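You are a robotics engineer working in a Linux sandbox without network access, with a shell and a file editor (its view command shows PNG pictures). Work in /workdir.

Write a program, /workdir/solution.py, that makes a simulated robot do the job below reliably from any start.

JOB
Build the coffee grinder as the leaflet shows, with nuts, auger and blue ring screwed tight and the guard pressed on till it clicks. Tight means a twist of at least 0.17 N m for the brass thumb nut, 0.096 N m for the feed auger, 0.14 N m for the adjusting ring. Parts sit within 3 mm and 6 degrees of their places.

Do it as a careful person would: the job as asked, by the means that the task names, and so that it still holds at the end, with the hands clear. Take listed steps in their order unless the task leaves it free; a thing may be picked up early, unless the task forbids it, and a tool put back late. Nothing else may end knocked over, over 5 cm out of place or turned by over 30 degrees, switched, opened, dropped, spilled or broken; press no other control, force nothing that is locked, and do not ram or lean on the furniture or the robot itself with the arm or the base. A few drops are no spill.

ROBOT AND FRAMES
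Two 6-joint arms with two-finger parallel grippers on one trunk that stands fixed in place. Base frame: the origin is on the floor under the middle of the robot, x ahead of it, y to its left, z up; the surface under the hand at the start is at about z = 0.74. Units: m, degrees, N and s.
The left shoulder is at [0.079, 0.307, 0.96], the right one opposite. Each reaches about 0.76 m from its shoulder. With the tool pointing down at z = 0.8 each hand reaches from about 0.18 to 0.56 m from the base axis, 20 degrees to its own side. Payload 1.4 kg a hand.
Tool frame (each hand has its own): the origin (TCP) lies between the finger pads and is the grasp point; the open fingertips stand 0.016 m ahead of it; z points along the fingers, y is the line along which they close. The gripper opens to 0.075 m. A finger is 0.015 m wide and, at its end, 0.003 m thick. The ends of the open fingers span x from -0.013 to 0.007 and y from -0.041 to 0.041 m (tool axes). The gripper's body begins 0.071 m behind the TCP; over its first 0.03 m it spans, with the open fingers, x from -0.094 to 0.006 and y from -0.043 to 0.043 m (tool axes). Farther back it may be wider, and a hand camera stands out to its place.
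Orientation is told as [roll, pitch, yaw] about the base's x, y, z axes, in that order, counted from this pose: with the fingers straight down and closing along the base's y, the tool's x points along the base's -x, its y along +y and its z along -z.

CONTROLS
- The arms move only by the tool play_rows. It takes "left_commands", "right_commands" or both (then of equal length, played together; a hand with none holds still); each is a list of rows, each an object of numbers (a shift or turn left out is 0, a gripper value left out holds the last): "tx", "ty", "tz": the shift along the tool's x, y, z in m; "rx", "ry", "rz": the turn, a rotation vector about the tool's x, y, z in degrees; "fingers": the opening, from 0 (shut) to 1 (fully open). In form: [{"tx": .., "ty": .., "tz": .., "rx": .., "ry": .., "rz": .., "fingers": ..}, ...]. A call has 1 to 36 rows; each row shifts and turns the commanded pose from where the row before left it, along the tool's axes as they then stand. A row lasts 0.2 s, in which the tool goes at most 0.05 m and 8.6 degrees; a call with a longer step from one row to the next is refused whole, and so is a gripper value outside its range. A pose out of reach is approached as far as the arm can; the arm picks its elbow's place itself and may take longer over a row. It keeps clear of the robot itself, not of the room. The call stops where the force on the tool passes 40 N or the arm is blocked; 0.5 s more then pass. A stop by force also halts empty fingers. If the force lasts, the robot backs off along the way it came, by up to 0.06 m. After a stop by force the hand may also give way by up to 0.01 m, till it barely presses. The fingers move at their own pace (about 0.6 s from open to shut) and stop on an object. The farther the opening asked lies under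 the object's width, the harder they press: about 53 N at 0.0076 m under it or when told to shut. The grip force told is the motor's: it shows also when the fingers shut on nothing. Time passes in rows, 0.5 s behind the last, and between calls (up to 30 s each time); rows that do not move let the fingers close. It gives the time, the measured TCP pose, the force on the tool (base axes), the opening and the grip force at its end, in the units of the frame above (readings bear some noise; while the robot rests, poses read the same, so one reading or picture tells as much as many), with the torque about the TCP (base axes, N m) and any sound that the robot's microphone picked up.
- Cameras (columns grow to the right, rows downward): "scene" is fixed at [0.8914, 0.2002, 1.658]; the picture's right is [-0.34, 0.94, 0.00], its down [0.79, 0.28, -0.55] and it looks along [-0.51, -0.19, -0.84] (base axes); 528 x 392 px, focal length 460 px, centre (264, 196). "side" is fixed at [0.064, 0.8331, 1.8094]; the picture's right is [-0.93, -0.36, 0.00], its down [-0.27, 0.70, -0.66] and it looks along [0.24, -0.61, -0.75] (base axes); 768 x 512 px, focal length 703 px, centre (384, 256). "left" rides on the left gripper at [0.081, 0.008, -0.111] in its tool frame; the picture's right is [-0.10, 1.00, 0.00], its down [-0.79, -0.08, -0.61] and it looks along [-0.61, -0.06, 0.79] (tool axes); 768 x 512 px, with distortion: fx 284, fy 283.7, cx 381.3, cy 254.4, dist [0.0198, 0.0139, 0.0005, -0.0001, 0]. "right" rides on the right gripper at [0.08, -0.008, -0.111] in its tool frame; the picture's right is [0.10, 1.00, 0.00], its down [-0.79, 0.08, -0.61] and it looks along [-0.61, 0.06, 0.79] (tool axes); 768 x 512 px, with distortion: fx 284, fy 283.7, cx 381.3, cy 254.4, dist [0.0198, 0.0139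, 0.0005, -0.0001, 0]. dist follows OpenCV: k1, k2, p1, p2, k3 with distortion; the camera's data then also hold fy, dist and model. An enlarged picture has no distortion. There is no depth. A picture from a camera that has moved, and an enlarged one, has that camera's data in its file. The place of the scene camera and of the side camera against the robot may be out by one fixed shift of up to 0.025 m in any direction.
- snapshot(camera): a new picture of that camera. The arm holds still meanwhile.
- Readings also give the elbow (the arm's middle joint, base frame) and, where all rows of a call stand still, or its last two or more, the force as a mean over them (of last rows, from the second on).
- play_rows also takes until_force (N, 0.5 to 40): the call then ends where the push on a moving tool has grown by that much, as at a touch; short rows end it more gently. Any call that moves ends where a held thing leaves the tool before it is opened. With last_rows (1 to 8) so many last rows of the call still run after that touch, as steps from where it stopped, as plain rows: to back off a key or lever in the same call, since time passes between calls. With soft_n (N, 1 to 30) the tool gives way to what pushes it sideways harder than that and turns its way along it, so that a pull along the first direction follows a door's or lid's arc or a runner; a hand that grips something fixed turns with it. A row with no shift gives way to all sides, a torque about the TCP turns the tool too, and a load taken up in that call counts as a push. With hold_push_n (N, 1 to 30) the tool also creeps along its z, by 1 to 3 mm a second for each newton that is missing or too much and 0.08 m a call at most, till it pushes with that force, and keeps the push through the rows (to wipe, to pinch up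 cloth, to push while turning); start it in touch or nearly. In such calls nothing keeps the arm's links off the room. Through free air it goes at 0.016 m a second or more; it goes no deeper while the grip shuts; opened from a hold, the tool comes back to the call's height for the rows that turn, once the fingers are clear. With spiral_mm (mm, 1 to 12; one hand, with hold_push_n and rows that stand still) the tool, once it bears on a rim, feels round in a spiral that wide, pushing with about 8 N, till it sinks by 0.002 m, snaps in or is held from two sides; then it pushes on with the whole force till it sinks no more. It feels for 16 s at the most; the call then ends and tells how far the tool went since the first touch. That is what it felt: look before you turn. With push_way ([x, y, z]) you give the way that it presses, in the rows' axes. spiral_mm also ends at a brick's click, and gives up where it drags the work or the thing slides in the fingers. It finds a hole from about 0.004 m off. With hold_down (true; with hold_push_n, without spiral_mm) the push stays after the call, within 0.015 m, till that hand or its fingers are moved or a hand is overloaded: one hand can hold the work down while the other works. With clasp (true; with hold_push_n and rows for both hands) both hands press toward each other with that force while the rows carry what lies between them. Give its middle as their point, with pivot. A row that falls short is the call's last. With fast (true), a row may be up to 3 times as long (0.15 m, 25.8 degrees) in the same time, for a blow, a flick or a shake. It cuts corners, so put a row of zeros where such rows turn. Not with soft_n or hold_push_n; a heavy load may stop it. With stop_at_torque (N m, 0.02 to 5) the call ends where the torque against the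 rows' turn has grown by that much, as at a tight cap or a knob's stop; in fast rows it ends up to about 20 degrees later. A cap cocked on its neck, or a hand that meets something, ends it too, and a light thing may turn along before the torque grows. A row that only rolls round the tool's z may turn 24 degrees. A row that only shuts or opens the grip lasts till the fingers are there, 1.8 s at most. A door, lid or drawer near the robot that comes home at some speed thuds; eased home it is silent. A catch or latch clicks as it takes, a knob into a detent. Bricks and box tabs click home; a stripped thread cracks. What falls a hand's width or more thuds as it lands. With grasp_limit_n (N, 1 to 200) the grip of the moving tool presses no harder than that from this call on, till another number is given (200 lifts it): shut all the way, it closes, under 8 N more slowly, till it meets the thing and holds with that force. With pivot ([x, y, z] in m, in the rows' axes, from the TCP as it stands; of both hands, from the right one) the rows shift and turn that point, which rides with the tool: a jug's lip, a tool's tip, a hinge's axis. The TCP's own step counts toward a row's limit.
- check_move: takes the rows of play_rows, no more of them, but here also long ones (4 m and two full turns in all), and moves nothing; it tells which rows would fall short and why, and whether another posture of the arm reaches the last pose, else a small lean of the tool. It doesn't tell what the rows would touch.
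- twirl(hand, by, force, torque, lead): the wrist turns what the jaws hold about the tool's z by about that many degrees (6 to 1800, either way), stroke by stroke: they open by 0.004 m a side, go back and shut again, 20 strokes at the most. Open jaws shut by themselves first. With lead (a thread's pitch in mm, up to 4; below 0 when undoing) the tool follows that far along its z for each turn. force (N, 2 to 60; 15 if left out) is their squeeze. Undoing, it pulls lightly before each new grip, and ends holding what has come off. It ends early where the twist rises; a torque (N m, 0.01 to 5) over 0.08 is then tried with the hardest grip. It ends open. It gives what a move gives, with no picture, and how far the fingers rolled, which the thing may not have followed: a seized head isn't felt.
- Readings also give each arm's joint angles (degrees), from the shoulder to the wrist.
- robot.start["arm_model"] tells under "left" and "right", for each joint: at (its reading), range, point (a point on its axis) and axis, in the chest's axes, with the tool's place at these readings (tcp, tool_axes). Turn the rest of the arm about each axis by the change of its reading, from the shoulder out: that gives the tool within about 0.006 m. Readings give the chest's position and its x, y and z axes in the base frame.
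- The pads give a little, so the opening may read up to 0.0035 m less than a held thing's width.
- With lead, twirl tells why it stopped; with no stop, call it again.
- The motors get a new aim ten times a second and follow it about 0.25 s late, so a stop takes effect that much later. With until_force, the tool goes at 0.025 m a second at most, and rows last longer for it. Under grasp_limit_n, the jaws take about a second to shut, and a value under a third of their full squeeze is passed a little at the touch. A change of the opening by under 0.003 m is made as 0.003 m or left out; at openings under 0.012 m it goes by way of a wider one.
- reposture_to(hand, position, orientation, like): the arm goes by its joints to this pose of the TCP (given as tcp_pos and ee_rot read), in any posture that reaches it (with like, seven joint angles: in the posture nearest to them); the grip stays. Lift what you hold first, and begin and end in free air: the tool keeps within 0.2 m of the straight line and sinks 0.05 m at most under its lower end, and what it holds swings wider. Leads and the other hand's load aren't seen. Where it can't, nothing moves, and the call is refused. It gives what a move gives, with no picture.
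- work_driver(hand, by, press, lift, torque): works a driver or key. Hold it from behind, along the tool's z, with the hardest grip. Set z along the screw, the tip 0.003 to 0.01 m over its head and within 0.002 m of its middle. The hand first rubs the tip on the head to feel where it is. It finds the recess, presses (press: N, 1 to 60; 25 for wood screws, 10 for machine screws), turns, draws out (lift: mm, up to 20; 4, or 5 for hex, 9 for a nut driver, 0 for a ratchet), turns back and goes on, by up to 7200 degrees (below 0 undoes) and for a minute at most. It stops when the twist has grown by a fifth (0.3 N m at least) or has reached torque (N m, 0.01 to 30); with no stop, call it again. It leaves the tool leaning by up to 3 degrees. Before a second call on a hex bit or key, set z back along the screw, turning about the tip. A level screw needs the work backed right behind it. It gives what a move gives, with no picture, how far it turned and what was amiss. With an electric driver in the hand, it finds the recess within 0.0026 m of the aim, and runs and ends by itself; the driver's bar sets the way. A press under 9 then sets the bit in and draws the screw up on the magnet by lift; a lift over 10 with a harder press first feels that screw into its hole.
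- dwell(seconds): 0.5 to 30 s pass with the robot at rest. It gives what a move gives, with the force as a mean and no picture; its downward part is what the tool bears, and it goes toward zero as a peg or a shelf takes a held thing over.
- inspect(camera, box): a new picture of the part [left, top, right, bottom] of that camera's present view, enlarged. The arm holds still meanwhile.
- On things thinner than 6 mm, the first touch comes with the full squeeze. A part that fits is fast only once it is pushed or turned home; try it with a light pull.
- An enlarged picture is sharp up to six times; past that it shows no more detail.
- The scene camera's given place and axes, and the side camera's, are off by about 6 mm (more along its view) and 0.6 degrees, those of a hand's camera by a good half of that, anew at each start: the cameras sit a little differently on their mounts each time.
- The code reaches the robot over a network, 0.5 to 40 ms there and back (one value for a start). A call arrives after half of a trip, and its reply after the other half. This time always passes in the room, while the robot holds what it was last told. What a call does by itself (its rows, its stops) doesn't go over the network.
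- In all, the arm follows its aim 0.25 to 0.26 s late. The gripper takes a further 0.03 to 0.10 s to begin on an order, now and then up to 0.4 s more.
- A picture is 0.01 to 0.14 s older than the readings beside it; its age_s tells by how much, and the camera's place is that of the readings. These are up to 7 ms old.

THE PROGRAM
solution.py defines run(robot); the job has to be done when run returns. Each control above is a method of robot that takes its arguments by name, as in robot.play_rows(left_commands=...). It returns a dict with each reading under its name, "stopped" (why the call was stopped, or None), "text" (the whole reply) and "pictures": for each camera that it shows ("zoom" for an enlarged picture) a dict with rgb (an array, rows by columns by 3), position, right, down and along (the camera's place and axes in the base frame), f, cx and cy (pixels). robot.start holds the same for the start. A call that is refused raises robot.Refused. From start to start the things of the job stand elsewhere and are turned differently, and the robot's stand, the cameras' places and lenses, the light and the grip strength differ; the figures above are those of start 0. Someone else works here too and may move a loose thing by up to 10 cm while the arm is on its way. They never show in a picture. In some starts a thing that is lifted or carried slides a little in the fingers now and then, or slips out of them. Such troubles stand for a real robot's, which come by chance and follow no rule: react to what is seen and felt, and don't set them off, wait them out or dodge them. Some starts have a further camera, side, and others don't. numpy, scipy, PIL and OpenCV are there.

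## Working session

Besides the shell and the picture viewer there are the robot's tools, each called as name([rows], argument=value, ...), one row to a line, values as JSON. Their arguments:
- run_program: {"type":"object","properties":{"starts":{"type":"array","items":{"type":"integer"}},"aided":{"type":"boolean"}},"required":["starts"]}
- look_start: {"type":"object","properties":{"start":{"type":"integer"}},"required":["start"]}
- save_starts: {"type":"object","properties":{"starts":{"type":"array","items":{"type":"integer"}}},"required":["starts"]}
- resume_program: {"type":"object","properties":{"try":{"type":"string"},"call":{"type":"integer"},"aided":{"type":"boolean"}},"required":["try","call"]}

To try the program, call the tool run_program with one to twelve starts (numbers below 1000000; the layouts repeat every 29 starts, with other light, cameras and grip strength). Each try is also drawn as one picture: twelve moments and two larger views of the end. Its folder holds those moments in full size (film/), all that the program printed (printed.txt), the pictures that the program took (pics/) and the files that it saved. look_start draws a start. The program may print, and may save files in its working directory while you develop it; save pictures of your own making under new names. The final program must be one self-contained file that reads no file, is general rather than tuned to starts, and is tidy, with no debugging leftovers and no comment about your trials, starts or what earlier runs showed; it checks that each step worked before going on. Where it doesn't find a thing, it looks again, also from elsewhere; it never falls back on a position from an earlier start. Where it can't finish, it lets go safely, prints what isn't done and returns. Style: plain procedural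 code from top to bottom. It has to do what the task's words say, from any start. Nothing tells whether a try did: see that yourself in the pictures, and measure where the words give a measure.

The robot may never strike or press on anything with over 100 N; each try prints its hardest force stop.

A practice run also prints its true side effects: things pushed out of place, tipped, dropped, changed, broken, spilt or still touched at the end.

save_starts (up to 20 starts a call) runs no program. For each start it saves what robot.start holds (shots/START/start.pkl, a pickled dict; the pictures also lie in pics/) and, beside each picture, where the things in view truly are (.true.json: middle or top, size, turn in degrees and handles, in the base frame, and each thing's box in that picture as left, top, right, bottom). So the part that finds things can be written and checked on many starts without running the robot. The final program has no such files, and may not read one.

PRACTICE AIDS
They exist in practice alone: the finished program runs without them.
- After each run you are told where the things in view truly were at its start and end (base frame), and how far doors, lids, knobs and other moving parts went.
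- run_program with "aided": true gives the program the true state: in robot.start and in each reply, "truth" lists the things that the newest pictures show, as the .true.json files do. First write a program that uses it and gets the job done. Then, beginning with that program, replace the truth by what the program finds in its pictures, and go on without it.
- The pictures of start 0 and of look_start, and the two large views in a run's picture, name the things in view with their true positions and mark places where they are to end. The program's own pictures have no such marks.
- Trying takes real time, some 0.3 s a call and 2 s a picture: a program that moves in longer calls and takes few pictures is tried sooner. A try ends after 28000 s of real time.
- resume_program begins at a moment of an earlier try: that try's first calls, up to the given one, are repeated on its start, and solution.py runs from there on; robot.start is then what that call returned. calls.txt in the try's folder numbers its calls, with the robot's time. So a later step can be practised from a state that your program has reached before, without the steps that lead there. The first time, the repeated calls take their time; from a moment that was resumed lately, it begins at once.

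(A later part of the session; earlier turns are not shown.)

run_program(starts=[203,204,205,206,207,208,209,210,211,212,213,214], aided=true)

```text
start 203: the program ran to its end; ended at 891 s after 519 calls; force stops 0; side effects: gr burr is still touched; gr leaflet is still touched; picture: runs/032_start203/film.png
truly, at the start (base frame, m): grinder base middle [0.524, 0.005, 0.779], turned -103.0 degrees; drive gear middle [0.329, 0.128, 0.755], turned 47.0 degrees; grinding chamber middle [0.521, 0.24, 0.772], turned -90.0 degrees; felt washer middle [0.431, 0.18, 0.757], turned -90.0 degrees; paddle wheel middle [0.421, 0.26, 0.759], turned -90.0 degrees; cone burr middle [0.308, 0.252, 0.757], turned 65.0 degrees; short spring middle [0.307, -0.367, 0.755], turned -58.0 degrees; short spring middle [0.386, -0.335, 0.755], turned 170.0 degrees; short spring middle [0.576, -0.291, 0.755], turned -106.0 degrees; burr carrier middle [0.536, -0.2, 0.759], turned -90.0 degrees; ring burr middle [0.402, 0.374, 0.76], turned -159.0 degrees; hopper gasket middle [0.416, -0.29, 0.753], turned -90.0 degrees; brass thumb nut middle [0.336, -0.145, 0.755], turned 131.0 degrees; brass thumb nut middle [0.285, -0.42, 0.747], turned 51.0 degrees; feed auger middle [0.489, 0.429, 0.749], turned -169.0 degrees; adjusting ring middle [0.437, -0.216, 0.756], turned -179.0 degrees
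truly, at the end (base frame, m): grinder base middle [0.393, 0.002, 0.779], turned -98.0 degrees; drive gear middle [0.332, 0.18, 0.757], turned 59.0 degrees; grinding chamber middle [0.388, 0.001, 0.793], turned -98.0 degrees; felt washer middle [0.431, 0.18, 0.757], turned -90.0 degrees; paddle wheel middle [0.421, 0.26, 0.759], turned -90.0 degrees; cone burr middle [0.308, 0.252, 0.757], turned 65.0 degrees; burr carrier middle [0.402, -0.001, 0.807], turned -98.0 degrees; ring burr middle [0.106, -0.009, 0.152], turned -19.0 degrees; hopper gasket middle [0.416, -0.29, 0.753], turned -90.0 degrees; brass thumb nut middle [0.336, -0.146, 0.755], turned 151.0 degrees; brass thumb nut middle [0.285, -0.42, 0.747], turned 51.0 degrees; feed auger middle [0.489, 0.429, 0.749], turned -169.0 degrees; adjusting ring middle [0.437, -0.216, 0.756], turned -179.0 degrees; finger guard middle [0.516, -0.356, 0.76], turned 46.0 degrees; grinder leaflet middle [0.792, -0.054, 0.873], turned -94.0 degrees; grinder fittings board middle [0.441, -0.275, 0.747], turned -90.0 degrees
267 FAILED dropped on purpose @ put_on<fit_part
Trying again: dropped on purpose
294 FAILED the fingers missed the ring burr @ take<stage<fetch<fit_part
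Trying again: the fingers missed the ring burr
519 GAVE UP 
519 cpu 204

start 204: the program ran to its end; ended at 948 s after 447 calls; force stops 0; side effects: none; picture: runs/032_start204/film.png
truly, at the start (base frame, m): grinder base middle [0.568, 0.041, 0.779], turned 82.0 degrees; drive gear middle [0.439, 0.448, 0.757], turned 49.0 degrees; grinding chamber middle [0.621, 0.29, 0.772], turned -90.0 degrees; felt washer middle [0.531, 0.23, 0.757], turned -90.0 degrees; paddle wheel middle [0.521, 0.31, 0.759], turned -90.0 degrees; cone burr middle [0.579, 0.471, 0.754], turned 89.0 degrees; short spring middle [0.472, -0.179, 0.755], turned 128.0 degrees; short spring middle [0.432, -0.34, 0.755], turned -64.0 degrees; short spring middle [0.684, -0.33, 0.755], turned -86.0 degrees; burr carrier middle [0.64, -0.144, 0.759], turned -88.0 degrees; ring burr middle [0.526, 0.405, 0.76], turned -90.0 degrees; hopper gasket middle [0.597, -0.23, 0.753], turned -67.0 degrees; brass thumb nut middle [0.491, -0.261, 0.755], turned 118.0 degrees; brass thumb nut middle [0.441, -0.23, 0.756], turned -5.0 degrees; feed auger middle [0.413, 0.167, 0.749], turned -3.0 degrees; adjusting ring middle [0.52, -0.143, 0.756], turned -88.0 degrees
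truly, at the end (base frame, m): grinder base middle [0.443, 0.046, 0.779], turned 62.0 degrees; drive gear middle [0.443, 0.045, 0.767], turned -14.0 degrees; grinding chamber middle [0.437, 0.044, 0.808], turned 64.0 degrees; felt washer middle [0.532, 0.23, 0.757], turned -90.0 degrees; paddle wheel middle [0.522, 0.31, 0.759], turned -90.0 degrees; cone burr middle [0.579, 0.471, 0.754], turned 90.0 degrees; short spring middle [0.472, -0.179, 0.755], turned 128.0 degrees; short spring middle [0.432, -0.34, 0.755], turned -64.0 degrees; short spring middle [0.684, -0.33, 0.755], turned -86.0 degrees; burr carrier middle [0.64, -0.144, 0.759], turned -88.0 degrees; ring burr middle [0.526, 0.405, 0.76], turned -90.0 degrees; hopper gasket middle [0.597, -0.23, 0.753], turned -67.0 degrees; brass thumb nut middle [0.491, -0.261, 0.755], turned 118.0 degrees; brass thumb nut middle [0.441, -0.23, 0.756], turned -5.0 degrees; feed auger middle [0.421, 0.216, 0.759], turned 6.0 degrees; adjusting ring middle [0.52, -0.143, 0.756], turned -88.0 degrees
113 FAILED dropped on purpose @ put_on<fit_part
Trying again: dropped on purpose
197 FAILED dropped on purpose @ put_on<fit_part
Trying again: dropped on purpose
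447 GAVE UP 
447 cpu 505

start 205: the program ran to its end; ended at 1064 s after 599 calls; force stops 0; side effects: none; picture: runs/032_start205/film.png
truly, at the start (base frame, m): grinder base middle [0.605, -0.014, 0.779], turned 15.0 degrees; drive gear middle [0.449, 0.129, 0.755], turned 16.0 degrees; grinding chamber middle [0.645, 0.256, 0.772], turned 87.0 degrees; felt washer middle [0.531, 0.18, 0.757], turned -90.0 degrees; paddle wheel middle [0.521, 0.26, 0.759], turned -90.0 degrees; cone burr middle [0.6, 0.129, 0.754], turned -61.0 degrees; short spring middle [0.393, -0.182, 0.755], turned -140.0 degrees; short spring middle [0.675, -0.264, 0.755], turned 67.0 degrees; short spring middle [0.424, -0.401, 0.755], turned -128.0 degrees; burr carrier middle [0.589, -0.183, 0.759], turned 85.0 degrees; ring burr middle [0.54, 0.377, 0.76], turned 35.0 degrees; hopper gasket middle [0.512, -0.29, 0.753], turned -84.0 degrees; brass thumb nut middle [0.485, -0.134, 0.751], turned 6.0 degrees; brass thumb nut middle [0.514, -0.408, 0.755], turned 49.0 degrees; feed auger middle [0.384, 0.317, 0.751], turned -179.0 degrees; adjusting ring middle [0.503, -0.195, 0.756], turned -84.0 degrees
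truly, at the end (base frame, m): grinder base middle [0.447, -0.02, 0.779], turned 6.0 degrees; drive gear middle [0.446, -0.021, 0.767], turned -90.0 degrees; grinding chamber middle [0.446, -0.024, 0.793], turned 6.0 degrees; felt washer middle [0.531, 0.18, 0.757], turned -90.0 degrees; paddle wheel middle [0.521, 0.26, 0.759], turned -90.0 degrees; cone burr middle [0.6, 0.129, 0.754], turned -61.0 degrees; short spring middle [0.45, -0.008, 0.782], turned -11.0 degrees; short spring middle [0.675, -0.264, 0.755], turned 67.0 degrees; short spring middle [0.424, -0.401, 0.755], turned -128.0 degrees; burr carrier middle [0.589, -0.183, 0.759], turned 85.0 degrees; ring burr middle [0.54, 0.377, 0.76], turned 35.0 degrees; hopper gasket middle [0.512, -0.29, 0.753], turned -84.0 degrees; brass thumb nut middle [0.379, -0.027, 0.785], turned -21.0 degrees; brass thumb nut middle [0.514, -0.013, 0.785], turned 98.0 degrees; feed auger middle [0.384, 0.317, 0.751], turned -179.0 degrees; adjusting ring middle [0.503, -0.196, 0.756], turned -84.0 degrees
93 FAILED the drive gear isn't where it was @ bring_base
Trying again: the drive gear isn't where it was
180 FAILED dropped on purpose @ put_on<fit_part
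Trying again: dropped on purpose
305 FAILED dropped on purpose @ put_on<fit_part
Trying again: dropped on purpose
418 FAILED dropped on purpose @ put_on<fit_part
Trying again: dropped on purpose
460 FAILED no hand can bring the brass thumb nut to its place @ fetch<fit_part
Trying again: no hand can bring the brass thumb nut to its place
534 FAILED dropped on purpose @ put_on<fit_part
Trying again: dropped on purpose
599 GAVE UP 
599 cpu 293

start 206: the program ran to its end; ended at 1072 s after 669 calls; force stops 0; side effects: none; picture: runs/032_start206/film.png
truly, at the start (base frame, m): grinder base middle [0.51, -0.004, 0.779], turned -134.0 degrees; drive gear middle [0.371, 0.196, 0.757], turned 48.0 degrees; grinding chamber middle [0.593, 0.246, 0.772], turned -93.0 degrees; felt washer middle [0.499, 0.191, 0.757], turned -93.0 degrees; paddle wheel middle [0.493, 0.271, 0.759], turned -93.0 degrees; cone burr middle [0.389, 0.318, 0.757], turned 24.0 degrees; short spring middle [0.335, -0.414, 0.745], turned -64.0 degrees; short spring middle [0.516, -0.393, 0.755], turned 143.0 degrees; short spring middle [0.337, -0.172, 0.745], turned -90.0 degrees; burr carrier middle [0.586, -0.2, 0.759], turned -90.0 degrees; ring burr middle [0.503, 0.366, 0.76], turned -93.0 degrees; hopper gasket middle [0.486, -0.285, 0.753], turned 114.0 degrees; brass thumb nut middle [0.417, -0.276, 0.755], turned -134.0 degrees; brass thumb nut middle [0.619, -0.399, 0.755], turned -82.0 degrees; feed auger middle [0.599, 0.395, 0.759], turned 23.0 degrees; adjusting ring middle [0.466, -0.195, 0.756], turned -90.0 degrees
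truly, at the end (base frame, m): grinder base middle [0.397, 0.01, 0.779], turned -129.0 degrees; drive gear middle [0.371, 0.196, 0.757], turned 48.0 degrees; grinding chamber middle [0.394, 0.012, 0.793], turned -129.0 degrees; felt washer middle [0.499, 0.191, 0.757], turned -93.0 degrees; paddle wheel middle [0.494, 0.267, 0.761], turned -91.0 degrees; cone burr middle [0.389, 0.318, 0.757], turned 24.0 degrees; short spring middle [0.363, -0.005, 0.801], turned 112.0 degrees; short spring middle [0.428, -0.015, 0.801], turned -155.0 degrees; short spring middle [0.404, 0.047, 0.801], turned -68.0 degrees; burr carrier middle [0.4, 0.018, 0.806], turned -9.0 degrees; ring burr middle [0.398, 0.009, 0.81], turned -166.0 degrees; hopper gasket middle [0.397, 0.009, 0.83], turned -92.0 degrees; brass thumb nut middle [0.419, -0.276, 0.755], turned -134.0 degrees; brass thumb nut middle [0.62, -0.4, 0.755], turned -82.0 degrees; feed auger middle [0.599, 0.395, 0.759], turned 23.0 degrees; adjusting ring middle [0.398, 0.009, 0.822], turned -46.0 degrees
188 FAILED the fingers missed the short spring @ take<stage<fetch<fit_part
Trying again: the fingers missed the short spring
403 FAILED the right arm stopped: stopped in row 1 (left hand): the held thing left the tool; the commanded pos @ send<follow<travel<park<travel<put_on<fit_part
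Trying again: the right arm stopped: stopped in row 1 (left hand): the held thing left the tool; the commanded pose is now the measured one
462 FAILED dropped on purpose @ put_on<fit_part
Trying again: dropped on purpose
519 FAILED the adjusting ring isn't on its place @ confirm<put_on<put_on<fit_part
Trying again: the adjusting ring isn't on its place
599 FAILED dropped on purpose @ put_on<fit_part
Trying again: dropped on purpose
669 FAILED dropped on purpose @ put_on<fit_part
Trying again: dropped on purpose
669 GAVE UP 
669 cpu 206

start 207: the program ran to its end; ended at 1002 s after 615 calls; force stops 0; side effects: none; picture: runs/032_start207/film.png
truly, at the start (base frame, m): grinder base middle [0.5, 0.062, 0.779], turned -5.0 degrees; drive gear middle [0.371, 0.343, 0.757], turned 109.0 degrees; grinding chamber middle [0.586, 0.291, 0.772], turned -91.0 degrees; felt washer middle [0.494, 0.232, 0.757], turned -91.0 degrees; paddle wheel middle [0.486, 0.313, 0.759], turned -91.0 degrees; cone burr middle [0.57, 0.432, 0.757], turned 44.0 degrees; short spring middle [0.336, -0.104, 0.747], turned -20.0 degrees; short spring middle [0.334, -0.313, 0.745], turned 112.0 degrees; short spring middle [0.388, -0.272, 0.755], turned 123.0 degrees; burr carrier middle [0.586, -0.15, 0.759], turned -90.0 degrees; ring burr middle [0.493, 0.408, 0.76], turned -91.0 degrees; hopper gasket middle [0.486, -0.236, 0.753], turned 84.0 degrees; brass thumb nut middle [0.36, -0.348, 0.755], turned 114.0 degrees; brass thumb nut middle [0.389, -0.139, 0.755], turned 110.0 degrees; feed auger middle [0.434, 0.444, 0.759], turned -177.0 degrees; adjusting ring middle [0.48, -0.113, 0.756], turned 103.0 degrees
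truly, at the end (base frame, m): grinder base middle [0.411, 0.051, 0.779], turned -5.0 degrees; drive gear middle [0.411, 0.051, 0.767], turned 55.0 degrees; grinding chamber middle [0.41, 0.047, 0.793], turned -5.0 degrees; felt washer middle [0.411, 0.052, 0.778], turned 24.0 degrees; paddle wheel middle [0.411, 0.051, 0.785], turned 12.0 degrees; cone burr middle [0.57, 0.432, 0.757], turned 43.0 degrees; short spring middle [0.336, -0.104, 0.747], turned -20.0 degrees; short spring middle [0.334, -0.313, 0.745], turned 112.0 degrees; short spring middle [0.388, -0.272, 0.755], turned 123.0 degrees; burr carrier middle [0.586, -0.15, 0.759], turned -90.0 degrees; ring burr middle [0.492, 0.408, 0.76], turned -91.0 degrees; hopper gasket middle [0.486, -0.236, 0.753], turned 84.0 degrees; brass thumb nut middle [0.36, -0.348, 0.755], turned 114.0 degrees; brass thumb nut middle [0.389, -0.139, 0.755], turned 110.0 degrees; feed auger middle [0.434, 0.444, 0.759], turned -177.0 degrees; adjusting ring middle [0.48, -0.113, 0.756], turned 103.0 degrees
92 FAILED dropped on purpose @ put_on<fit_part
Trying again: dropped on purpose
171 FAILED dropped on purpose @ put_on<fit_part
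Trying again: dropped on purpose
260 FAILED dropped on purpose @ put_on<fit_part
Trying again: dropped on purpose
345 FAILED dropped on purpose @ put_on<fit_part
Trying again: dropped on purpose
421 FAILED the paddle wheel isn't home @ fit_part
Trying again: the paddle wheel isn't home
460 FAILED the paddle wheel isn't home @ fit_part
Trying again: the paddle wheel isn't home
500 FAILED the paddle wheel isn't home @ fit_part
Trying again: the paddle wheel isn't home
539 FAILED the paddle wheel isn't home @ fit_part
Trying again: the paddle wheel isn't home
577 FAILED the paddle wheel isn't home @ fit_part
Trying again: the paddle wheel isn't home
615 FAILED the paddle wheel isn't home @ fit_part
Trying again: the paddle wheel isn't home
615 GAVE UP the tries are used up
615 cpu 262

start 208: the program ran to its end; ended at 1059 s after 740 calls; force stops 0; side effects: gr nut2 is still touched; picture: runs/032_start208/film.png
truly, at the start (base frame, m): grinder base middle [0.483, 0.006, 0.779], turned -101.0 degrees; drive gear middle [0.595, 0.375, 0.757], turned -155.0 degrees; grinding chamber middle [0.574, 0.237, 0.772], turned -93.0 degrees; felt washer middle [0.48, 0.182, 0.757], turned -93.0 degrees; paddle wheel middle [0.474, 0.263, 0.759], turned -93.0 degrees; cone burr middle [0.351, 0.215, 0.757], turned -122.0 degrees; short spring middle [0.366, -0.399, 0.755], turned 164.0 degrees; short spring middle [0.615, -0.197, 0.755], turned -12.0 degrees; short spring middle [0.347, -0.168, 0.755], turned 141.0 degrees; burr carrier middle [0.55, -0.192, 0.759], turned -6.0 degrees; ring burr middle [0.45, 0.376, 0.76], turned 25.0 degrees; hopper gasket middle [0.456, -0.278, 0.753], turned -87.0 degrees; brass thumb nut middle [0.371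, -0.25, 0.755], turned -78.0 degrees; brass thumb nut middle [0.437, -0.377, 0.755], turned -55.0 degrees; feed auger middle [0.393, 0.412, 0.759], turned 178.0 degrees; adjusting ring middle [0.452, -0.183, 0.756], turned -87.0 degrees
truly, at the end (base frame, m): grinder base middle [0.403, 0.006, 0.779], turned -96.0 degrees; drive gear middle [0.403, 0.006, 0.767], turned 148.0 degrees; grinding chamber middle [0.388, 0.005, 0.798], turned -91.0 degrees; felt washer middle [0.48, 0.182, 0.757], turned -93.0 degrees; paddle wheel middle [0.474, 0.263, 0.759], turned -93.0 degrees; cone burr middle [0.351, 0.215, 0.757], turned -122.0 degrees; short spring middle [0.615, -0.197, 0.755], turned -12.0 degrees; short spring middle [0.347, -0.167, 0.755], turned 141.0 degrees; burr carrier middle [0.55, -0.192, 0.759], turned -6.0 degrees; ring burr middle [0.45, 0.376, 0.76], turned 25.0 degrees; hopper gasket middle [0.456, -0.278, 0.753], turned -87.0 degrees; brass thumb nut middle [0.395, -0.061, 0.785], turned -78.0 degrees; brass thumb nut middle [0.416, 0.08, 0.803], turned -133.0 degrees; feed auger middle [0.393, 0.412, 0.759], turned 178.0 degrees; adjusting ring middle [0.452, -0.183, 0.756], turned -87.0 degrees; finger guard middle [0.555, -0.319, 0.76], turned -107.0 degrees
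97 FAILED dropped on purpose @ put_on<fit_part
Trying again: dropped on purpose
188 FAILED dropped on purpose @ put_on<fit_part
Trying again: dropped on purpose
238 FAILED dropped on purpose @ put_on<fit_part
Trying again: dropped on purpose
293 FAILED the right arm stopped: stopped in row 1 (right hand): the held thing left the tool; the commanded po @ send<follow<glide<set_down<stage<fetch<fit_part
Trying again: the right arm stopped: stopped in row 1 (right hand): the held thing left the tool; the commanded pose is now the measured one
443 FAILED the brass thumb nut doesn't go onto its place @ enter<put_on<put_on<fit_part
Trying again: the brass thumb nut doesn't go onto its place
542 FAILED the brass thumb nut doesn't go onto its place @ enter<put_on<put_on<fit_part
Trying again: the brass thumb nut doesn't go onto its place
643 FAILED the brass thumb nut doesn't go onto its place @ enter<put_on<put_on<fit_part
Trying again: the brass thumb nut doesn't go onto its place
740 FAILED the brass thumb nut doesn't go onto its place @ enter<put_on<put_on<fit_part
Trying again: the brass thumb nut doesn't go onto its place
740 GAVE UP 
740 cpu 244

start 209: the program ran to its end; ended at 1141 s after 708 calls; force stops 0; side effects: none; picture: runs/032_start209/film.png
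truly, at the start (base frame, m): grinder base middle [0.637, 0.057, 0.779], turned -175.0 degrees; drive gear middle [0.397, 0.264, 0.757], turned 83.0 degrees; grinding chamber middle [0.621, 0.29, 0.772], turned -90.0 degrees; felt washer middle [0.531, 0.23, 0.757], turned -90.0 degrees; paddle wheel middle [0.521, 0.31, 0.759], turned -90.0 degrees; cone burr middle [0.401, 0.472, 0.753], turned 81.0 degrees; short spring middle [0.389, -0.336, 0.747], turned -64.0 degrees; short spring middle [0.431, -0.231, 0.755], turned 111.0 degrees; short spring middle [0.385, -0.369, 0.747], turned 70.0 degrees; burr carrier middle [0.636, -0.15, 0.759], turned -90.0 degrees; ring burr middle [0.525, 0.389, 0.76], turned 167.0 degrees; hopper gasket middle [0.612, -0.243, 0.753], turned 135.0 degrees; brass thumb nut middle [0.471, -0.169, 0.755], turned -172.0 degrees; brass thumb nut middle [0.387, -0.239, 0.749], turned 132.0 degrees; feed auger middle [0.417, 0.162, 0.749], turned -162.0 degrees; adjusting ring middle [0.535, -0.128, 0.756], turned 103.0 degrees
truly, at the end (base frame, m): grinder base middle [0.446, 0.071, 0.779], turned -141.0 degrees; drive gear middle [0.397, 0.264, 0.757], turned 83.0 degrees; grinding chamber middle [0.443, 0.074, 0.793], turned -142.0 degrees; felt washer middle [0.531, 0.23, 0.757], turned -90.0 degrees; paddle wheel middle [0.521, 0.31, 0.759], turned -90.0 degrees; cone burr middle [0.401, 0.472, 0.753], turned 81.0 degrees; short spring middle [0.46, 0.106, 0.801], turned -6.0 degrees; short spring middle [0.47, 0.04, 0.801], turned 164.0 degrees; short spring middle [0.408, 0.065, 0.801], turned 111.0 degrees; burr carrier middle [0.45, 0.08, 0.806], turned -22.0 degrees; ring burr middle [0.446, 0.071, 0.81], turned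 147.0 degrees; hopper gasket middle [0.447, 0.07, 0.83], turned -81.0 degrees; brass thumb nut middle [0.471, -0.169, 0.755], turned -172.0 degrees; brass thumb nut middle [0.387, -0.239, 0.749], turned 132.0 degrees; feed auger middle [0.413, -0.107, 0.759], turned -115.0 degrees; adjusting ring middle [0.446, 0.071, 0.822], turned -55.0 degrees
333 FAILED dropped on purpose @ put_on<fit_part
Trying again: dropped on purpose
397 FAILED dropped on purpose @ put_on<fit_part
Trying again: dropped on purpose
545 FAILED dropped on purpose @ put_on<fit_part
Trying again: dropped on purpose
634 FAILED dropped on purpose @ put_on<fit_part
Trying again: dropped on purpose
708 cpu 217

start 210: the program ran to its end; ended at 982 s after 627 calls; force stops 0; side effects: none; picture: runs/032_start210/film.png
truly, at the start (base frame, m): grinder base middle [0.51, 0.004, 0.779], turned -91.0 degrees; drive gear middle [0.375, 0.235, 0.757], turned 126.0 degrees; grinding chamber middle [0.572, 0.24, 0.772], turned -90.0 degrees; felt washer middle [0.481, 0.18, 0.757], turned -90.0 degrees; paddle wheel middle [0.471, 0.26, 0.759], turned -90.0 degrees; cone burr middle [0.476, 0.145, 0.757], turned 55.0 degrees; short spring middle [0.381, -0.391, 0.755], turned -153.0 degrees; short spring middle [0.394, -0.144, 0.755], turned 177.0 degrees; short spring middle [0.336, -0.197, 0.747], turned -16.0 degrees; burr carrier middle [0.586, -0.2, 0.759], turned -90.0 degrees; ring burr middle [0.584, 0.365, 0.76], turned 50.0 degrees; hopper gasket middle [0.466, -0.29, 0.753], turned -90.0 degrees; brass thumb nut middle [0.457, -0.394, 0.755], turned -123.0 degrees; brass thumb nut middle [0.339, -0.262, 0.751], turned 132.0 degrees; feed auger middle [0.442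, 0.421, 0.751], turned 144.0 degrees; adjusting ring middle [0.466, -0.195, 0.756], turned -90.0 degrees
truly, at the end (base frame, m): grinder base middle [0.403, 0.012, 0.779], turned -74.0 degrees; drive gear middle [0.402, 0.013, 0.767], turned 108.0 degrees; grinding chamber middle [0.399, 0.011, 0.793], turned -74.0 degrees; felt washer middle [0.403, 0.013, 0.778], turned 108.0 degrees; paddle wheel middle [0.403, 0.013, 0.785], turned -115.0 degrees; cone burr middle [0.476, 0.145, 0.757], turned 55.0 degrees; short spring middle [0.381, -0.391, 0.755], turned -153.0 degrees; short spring middle [0.394, -0.144, 0.755], turned 177.0 degrees; short spring middle [0.336, -0.197, 0.747], turned -16.0 degrees; burr carrier middle [0.586, -0.2, 0.759], turned -90.0 degrees; ring burr middle [0.584, 0.365, 0.76], turned 50.0 degrees; hopper gasket middle [0.466, -0.29, 0.753], turned -90.0 degrees; brass thumb nut middle [0.457, -0.394, 0.755], turned -123.0 degrees; brass thumb nut middle [0.339, -0.262, 0.751], turned 132.0 degrees; feed auger middle [0.442, 0.421, 0.751], turned 144.0 degrees; adjusting ring middle [0.466, -0.195, 0.756], turned -90.0 degrees
86 FAILED dropped on purpose @ put_on<fit_part
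Trying again: dropped on purpose
147 FAILED dropped on purpose @ put_on<fit_part
Trying again: dropped on purpose
241 FAILED dropped on purpose @ put_on<fit_part
Trying again: dropped on purpose
303 FAILED dropped on purpose @ put_on<fit_part
Trying again: dropped on purpose
373 FAILED the paddle wheel isn't on its place @ confirm<put_on<put_on<fit_part
Trying again: the paddle wheel isn't on its place
481 FAILED the paddle wheel isn't home @ fit_part
Trying again: the paddle wheel isn't home
516 FAILED the paddle wheel isn't home @ fit_part
Trying again: the paddle wheel isn't home
552 FAILED the paddle wheel isn't home @ fit_part
Trying again: the paddle wheel isn't home
588 FAILED the paddle wheel isn't home @ fit_part
Trying again: the paddle wheel isn't home
627 FAILED the paddle wheel isn't home @ fit_part
Trying again: the paddle wheel isn't home
627 GAVE UP the tries are used up
627 cpu 249

start 211: the program ran to its end; ended at 1047 s after 591 calls; force stops 0; side effects: none; picture: runs/032_start211/film.png
truly, at the start (base frame, m): grinder base middle [0.452, 0.056, 0.779], turned -1.0 degrees; drive gear middle [0.364, 0.177, 0.756], turned -175.0 degrees; grinding chamber middle [0.532, 0.285, 0.772], turned -89.0 degrees; felt washer middle [0.442, 0.224, 0.757], turned -89.0 degrees; paddle wheel middle [0.431, 0.304, 0.759], turned -89.0 degrees; cone burr middle [0.36, 0.449, 0.757], turned 177.0 degrees; short spring middle [0.5, -0.336, 0.755], turned 178.0 degrees; short spring middle [0.343, -0.272, 0.755], turned 88.0 degrees; short spring middle [0.291, -0.235, 0.755], turned -77.0 degrees; burr carrier middle [0.541, -0.158, 0.759], turned -101.0 degrees; ring burr middle [0.404, 0.368, 0.76], turned 5.0 degrees;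 hopper gasket middle [0.406, -0.223, 0.753], turned -101.0 degrees; brass thumb nut middle [0.398, -0.341, 0.755], turned -140.0 degrees; brass thumb nut middle [0.287, -0.096, 0.747], turned -31.0 degrees; feed auger middle [0.291, 0.24, 0.749], turned -100.0 degrees; adjusting ring middle [0.439, -0.124, 0.756], turned -23.0 degrees
truly, at the end (base frame, m): grinder base middle [0.452, 0.056, 0.779], turned -1.0 degrees; drive gear middle [0.452, 0.056, 0.767], turned 89.0 degrees; grinding chamber middle [0.452, 0.051, 0.793], turned -1.0 degrees; felt washer middle [0.442, 0.224, 0.757], turned -89.0 degrees; paddle wheel middle [0.431, 0.304, 0.759], turned -89.0 degrees; cone burr middle [0.36, 0.449, 0.757], turned 177.0 degrees; short spring middle [0.235, -0.034, 0.745], turned 41.0 degrees; short spring middle [0.453, 0.094, 0.801], turned 109.0 degrees; short spring middle [0.378, 0.078, 0.757], turned 102.0 degrees; burr carrier middle [0.541, -0.158, 0.759], turned -101.0 degrees; ring burr middle [0.404, 0.367, 0.76], turned 5.0 degrees; hopper gasket middle [0.406, -0.223, 0.753], turned -101.0 degrees; brass thumb nut middle [0.52, 0.055, 0.785], turned -50.0 degrees; brass thumb nut middle [0.384, 0.057, 0.785], turned -61.0 degrees; feed auger middle [0.291, 0.24, 0.749], turned -100.0 degrees; adjusting ring middle [0.439, -0.124, 0.756], turned -23.0 degrees
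62 FAILED dropped on purpose @ put_on<fit_part
Trying again: dropped on purpose
189 FAILED dropped on purpose @ put_on<fit_part
Trying again: dropped on purpose
385 FAILED dropped on purpose @ put_on<fit_part
Trying again: dropped on purpose
483 FAILED dropped on purpose @ put_on<fit_part
Trying again: dropped on purpose
566 FAILED dropped on purpose @ put_on<fit_part
Trying again: dropped on purpose
591 FAILED no hand can press on the short spring @ press_plan<nudge<fetch<fit_part
Trying again: no hand can press on the short spring
591 GAVE UP 
591 cpu 376

start 212: the program ran to its end; ended at 1086 s after 622 calls; force stops 0; side effects: none; picture: runs/032_start212/film.png
truly, at the start (base frame, m): grinder base middle [0.511, 0.036, 0.779], turned -9.0 degrees; drive gear middle [0.394, 0.182, 0.757], turned -35.0 degrees; grinding chamber middle [0.592, 0.296, 0.772], turned -85.0 degrees; felt washer middle [0.508, 0.228, 0.757], turned -85.0 degrees; paddle wheel middle [0.491, 0.307, 0.759], turned -85.0 degrees; cone burr middle [0.507, 0.178, 0.754], turned -175.0 degrees; short spring middle [0.531, -0.333, 0.755], turned -41.0 degrees; short spring middle [0.648, -0.304, 0.747], turned 12.0 degrees; short spring middle [0.644, -0.132, 0.747], turned -22.0 degrees; burr carrier middle [0.576, -0.143, 0.759], turned -95.0 degrees; ring burr middle [0.553, 0.422, 0.76], turned -5.0 degrees; hopper gasket middle [0.474, -0.201, 0.753], turned -172.0 degrees; brass thumb nut middle [0.33, -0.123, 0.751], turned -68.0 degrees; brass thumb nut middle [0.414, -0.334, 0.755], turned 180.0 degrees; feed auger middle [0.369, 0.288, 0.759], turned -158.0 degrees; adjusting ring middle [0.457, -0.128, 0.756], turned -95.0 degrees
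truly, at the end (base frame, m): grinder base middle [0.434, 0.054, 0.779], turned -14.0 degrees; drive gear middle [0.396, 0.405, 0.757], turned 9.0 degrees; grinding chamber middle [0.433, 0.05, 0.793], turned -14.0 degrees; felt washer middle [0.508, 0.229, 0.757], turned -85.0 degrees; paddle wheel middle [0.491, 0.307, 0.759], turned -85.0 degrees; cone burr middle [0.398, 0.221, 0.757], turned -130.0 degrees; short spring middle [0.397, 0.044, 0.801], turned 15.0 degrees; short spring middle [0.461, 0.027, 0.801], turned 45.0 degrees; short spring middle [0.443, 0.091, 0.801], turned 41.0 degrees; burr carrier middle [0.437, 0.063, 0.806], turned -15.0 degrees; ring burr middle [0.434, 0.054, 0.81], turned -151.0 degrees; hopper gasket middle [0.474, -0.201, 0.753], turned -172.0 degrees; brass thumb nut middle [0.33, -0.123, 0.751], turned -68.0 degrees; brass thumb nut middle [0.414, -0.334, 0.755], turned 180.0 degrees; feed auger middle [0.369, 0.288, 0.759], turned -158.0 degrees; adjusting ring middle [0.434, 0.054, 0.822], turned -55.0 degrees
347 FAILED dropped on purpose @ put_on<fit_part
Trying again: dropped on purpose
371 FAILED the ring burr isn't under the hand @ take<stage<fetch<fit_part
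Trying again: the ring burr isn't under the hand
393 FAILED the ring burr isn't under the hand @ take<stage<fetch<fit_part
Trying again: the ring burr isn't under the hand
414 FAILED the ring burr isn't under the hand @ take<stage<fetch<fit_part
Trying again: the ring burr isn't under the hand
522 FAILED dropped on purpose @ put_on<fit_part
Trying again: dropped on purpose
622 GAVE UP 
622 cpu 237

start 213: the program ran to its end; ended at 950 s after 389 calls; force stops 0; side effects: none; picture: runs/032_start213/film.png
truly, at the start (base frame, m): grinder base middle [0.619, -0.02, 0.779], turned 173.0 degrees; drive gear middle [0.414, 0.129, 0.757], turned -163.0 degrees; grinding chamber middle [0.632, 0.227, 0.772], turned -90.0 degrees; felt washer middle [0.541, 0.167, 0.757], turned -90.0 degrees; paddle wheel middle [0.531, 0.247, 0.759], turned -90.0 degrees; cone burr middle [0.45, 0.226, 0.757], turned -70.0 degrees; short spring middle [0.673, -0.377, 0.755], turned -57.0 degrees; short spring middle [0.436, -0.27, 0.755], turned 130.0 degrees; short spring middle [0.385, -0.322, 0.747], turned -101.0 degrees; burr carrier middle [0.622, -0.226, 0.759], turned -81.0 degrees; ring burr middle [0.528, 0.324, 0.76], turned 171.0 degrees; hopper gasket middle [0.528, -0.285, 0.753], turned -89.0 degrees; brass thumb nut middle [0.401, -0.374, 0.75], turned -106.0 degrees; brass thumb nut middle [0.417, -0.179, 0.755], turned -63.0 degrees; feed auger middle [0.426, 0.284, 0.759], turned -175.0 degrees; adjusting ring middle [0.527, -0.19, 0.756], turned -89.0 degrees
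truly, at the end (base frame, m): grinder base middle [0.453, -0.021, 0.779], turned 160.0 degrees; drive gear middle [0.453, -0.022, 0.767], turned 159.0 degrees; grinding chamber middle [0.454, -0.016, 0.793], turned 160.0 degrees; felt washer middle [0.456, -0.005, 0.788], turned 76.0 degrees; paddle wheel middle [0.531, 0.247, 0.759], turned -90.0 degrees; cone burr middle [0.45, 0.226, 0.757], turned -70.0 degrees; short spring middle [0.673, -0.377, 0.755], turned -57.0 degrees; short spring middle [0.436, -0.27, 0.755], turned 130.0 degrees; short spring middle [0.385, -0.322, 0.747], turned -101.0 degrees; burr carrier middle [0.622, -0.226, 0.759], turned -81.0 degrees; ring burr middle [0.528, 0.324, 0.76], turned 171.0 degrees; hopper gasket middle [0.528, -0.285, 0.753], turned -89.0 degrees; brass thumb nut middle [0.401, -0.374, 0.75], turned -106.0 degrees; brass thumb nut middle [0.417, -0.179, 0.755], turned -63.0 degrees; feed auger middle [0.425, 0.284, 0.759], turned -175.0 degrees; adjusting ring middle [0.527, -0.19, 0.756], turned -89.0 degrees
114 FAILED dropped on purpose @ put_on<fit_part
Trying again: dropped on purpose
167 FAILED dropped on purpose @ put_on<fit_part
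Trying again: dropped on purpose
194 FAILED the fingers missed the grinding chamber @ take<stage<fetch<fit_part
Trying again: the fingers missed the grinding chamber
261 FAILED dropped on purpose @ put_on<fit_part
Trying again: dropped on purpose
333 FAILED no hand can bring the felt washer to its place @ fetch<fit_part
Trying again: no hand can bring the felt washer to its place
389 FAILED no hand can bring the felt washer to its place @ fetch<fit_part
Trying again: no hand can bring the felt washer to its place
389 GAVE UP 
389 cpu 703

start 214: the program ran to its end; ended at 1035 s after 594 calls; force stops 0; side effects: none; picture: runs/032_start214/film.png
truly, at the start (base frame, m): grinder base middle [0.565, 0.043, 0.779], turned 24.0 degrees; drive gear middle [0.368, 0.282, 0.757], turned -163.0 degrees; grinding chamber middle [0.59, 0.293, 0.772], turned -92.0 degrees; felt washer middle [0.498, 0.236, 0.757], turned -92.0 degrees; paddle wheel middle [0.49, 0.316, 0.759], turned -92.0 degrees; cone burr middle [0.393, 0.19, 0.754], turned -7.0 degrees; short spring middle [0.582, -0.076, 0.747], turned 140.0 degrees; short spring middle [0.377, -0.089, 0.755], turned 131.0 degrees; short spring middle [0.421, -0.19, 0.755], turned 0.0 degrees; burr carrier middle [0.586, -0.144, 0.759], turned -89.0 degrees; ring burr middle [0.48, 0.421, 0.76], turned 88.0 degrees; hopper gasket middle [0.468, -0.237, 0.753], turned -89.0 degrees; brass thumb nut middle [0.366, -0.248, 0.755], turned 62.0 degrees; brass thumb nut middle [0.427, -0.331, 0.755], turned -92.0 degrees; feed auger middle [0.394, 0.468, 0.759], turned 1.0 degrees; adjusting ring middle [0.467, -0.142, 0.756], turned -89.0 degrees
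truly, at the end (base frame, m): grinder base middle [0.406, 0.056, 0.779], turned 18.0 degrees; drive gear middle [0.406, 0.057, 0.767], turned -177.0 degrees; grinding chamber middle [0.407, 0.053, 0.793], turned 18.0 degrees; felt washer middle [0.498, 0.236, 0.757], turned -92.0 degrees; paddle wheel middle [0.49, 0.316, 0.759], turned -92.0 degrees; cone burr middle [0.393, 0.19, 0.754], turned -7.0 degrees; short spring middle [0.399, 0.047, 0.783], turned 137.0 degrees; short spring middle [0.395, 0.093, 0.801], turned 162.0 degrees; short spring middle [0.38, 0.029, 0.801], turned -139.0 degrees; burr carrier middle [0.586, -0.144, 0.759], turned -89.0 degrees; ring burr middle [0.48, 0.421, 0.76], turned 88.0 degrees; hopper gasket middle [0.468, -0.237, 0.753], turned -89.0 degrees; brass thumb nut middle [0.471, 0.077, 0.785], turned 96.0 degrees; brass thumb nut middle [0.342, 0.036, 0.785], turned 13.0 degrees; feed auger middle [0.395, 0.468, 0.759], turned 1.0 degrees; adjusting ring middle [0.467, -0.142, 0.756], turned -89.0 degrees
115 FAILED dropped on purpose @ put_on<fit_part
Trying again: dropped on purpose
249 FAILED dropped on purpose @ put_on<fit_part
Trying again: dropped on purpose
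376 FAILED dropped on purpose @ put_on<fit_part
Trying again: dropped on purpose
438 FAILED dropped on purpose @ put_on<fit_part
Trying again: dropped on purpose
508 FAILED dropped on purpose @ put_on<fit_part
Trying again: dropped on purpose
594 GAVE UP 
594 cpu 293
```

```bash
cd /workdir; ls runs | tail -15; wc -l src/*
```

```text
031_start193
031_start195
031_start202
032_start203
032_start204
032_start205
032_start206
032_start207
032_start208
032_start209
032_start210
032_start211
032_start212
032_start213
032_start214
    53 src/00_head.py
    92 src/10_geom.py
   117 src/20_arm.py
   133 src/25_move.py
    53 src/30_cam.py
   168 src/32_solid.py
   106 src/34_fit.py
   101 src/36_parts.py
    97 src/40_calib.py
   362 src/42_find.py
   294 src/50_plan.py
   337 src/60_look.py
   326 src/70_work.py
   188 src/80_job.py
  2427 total
```

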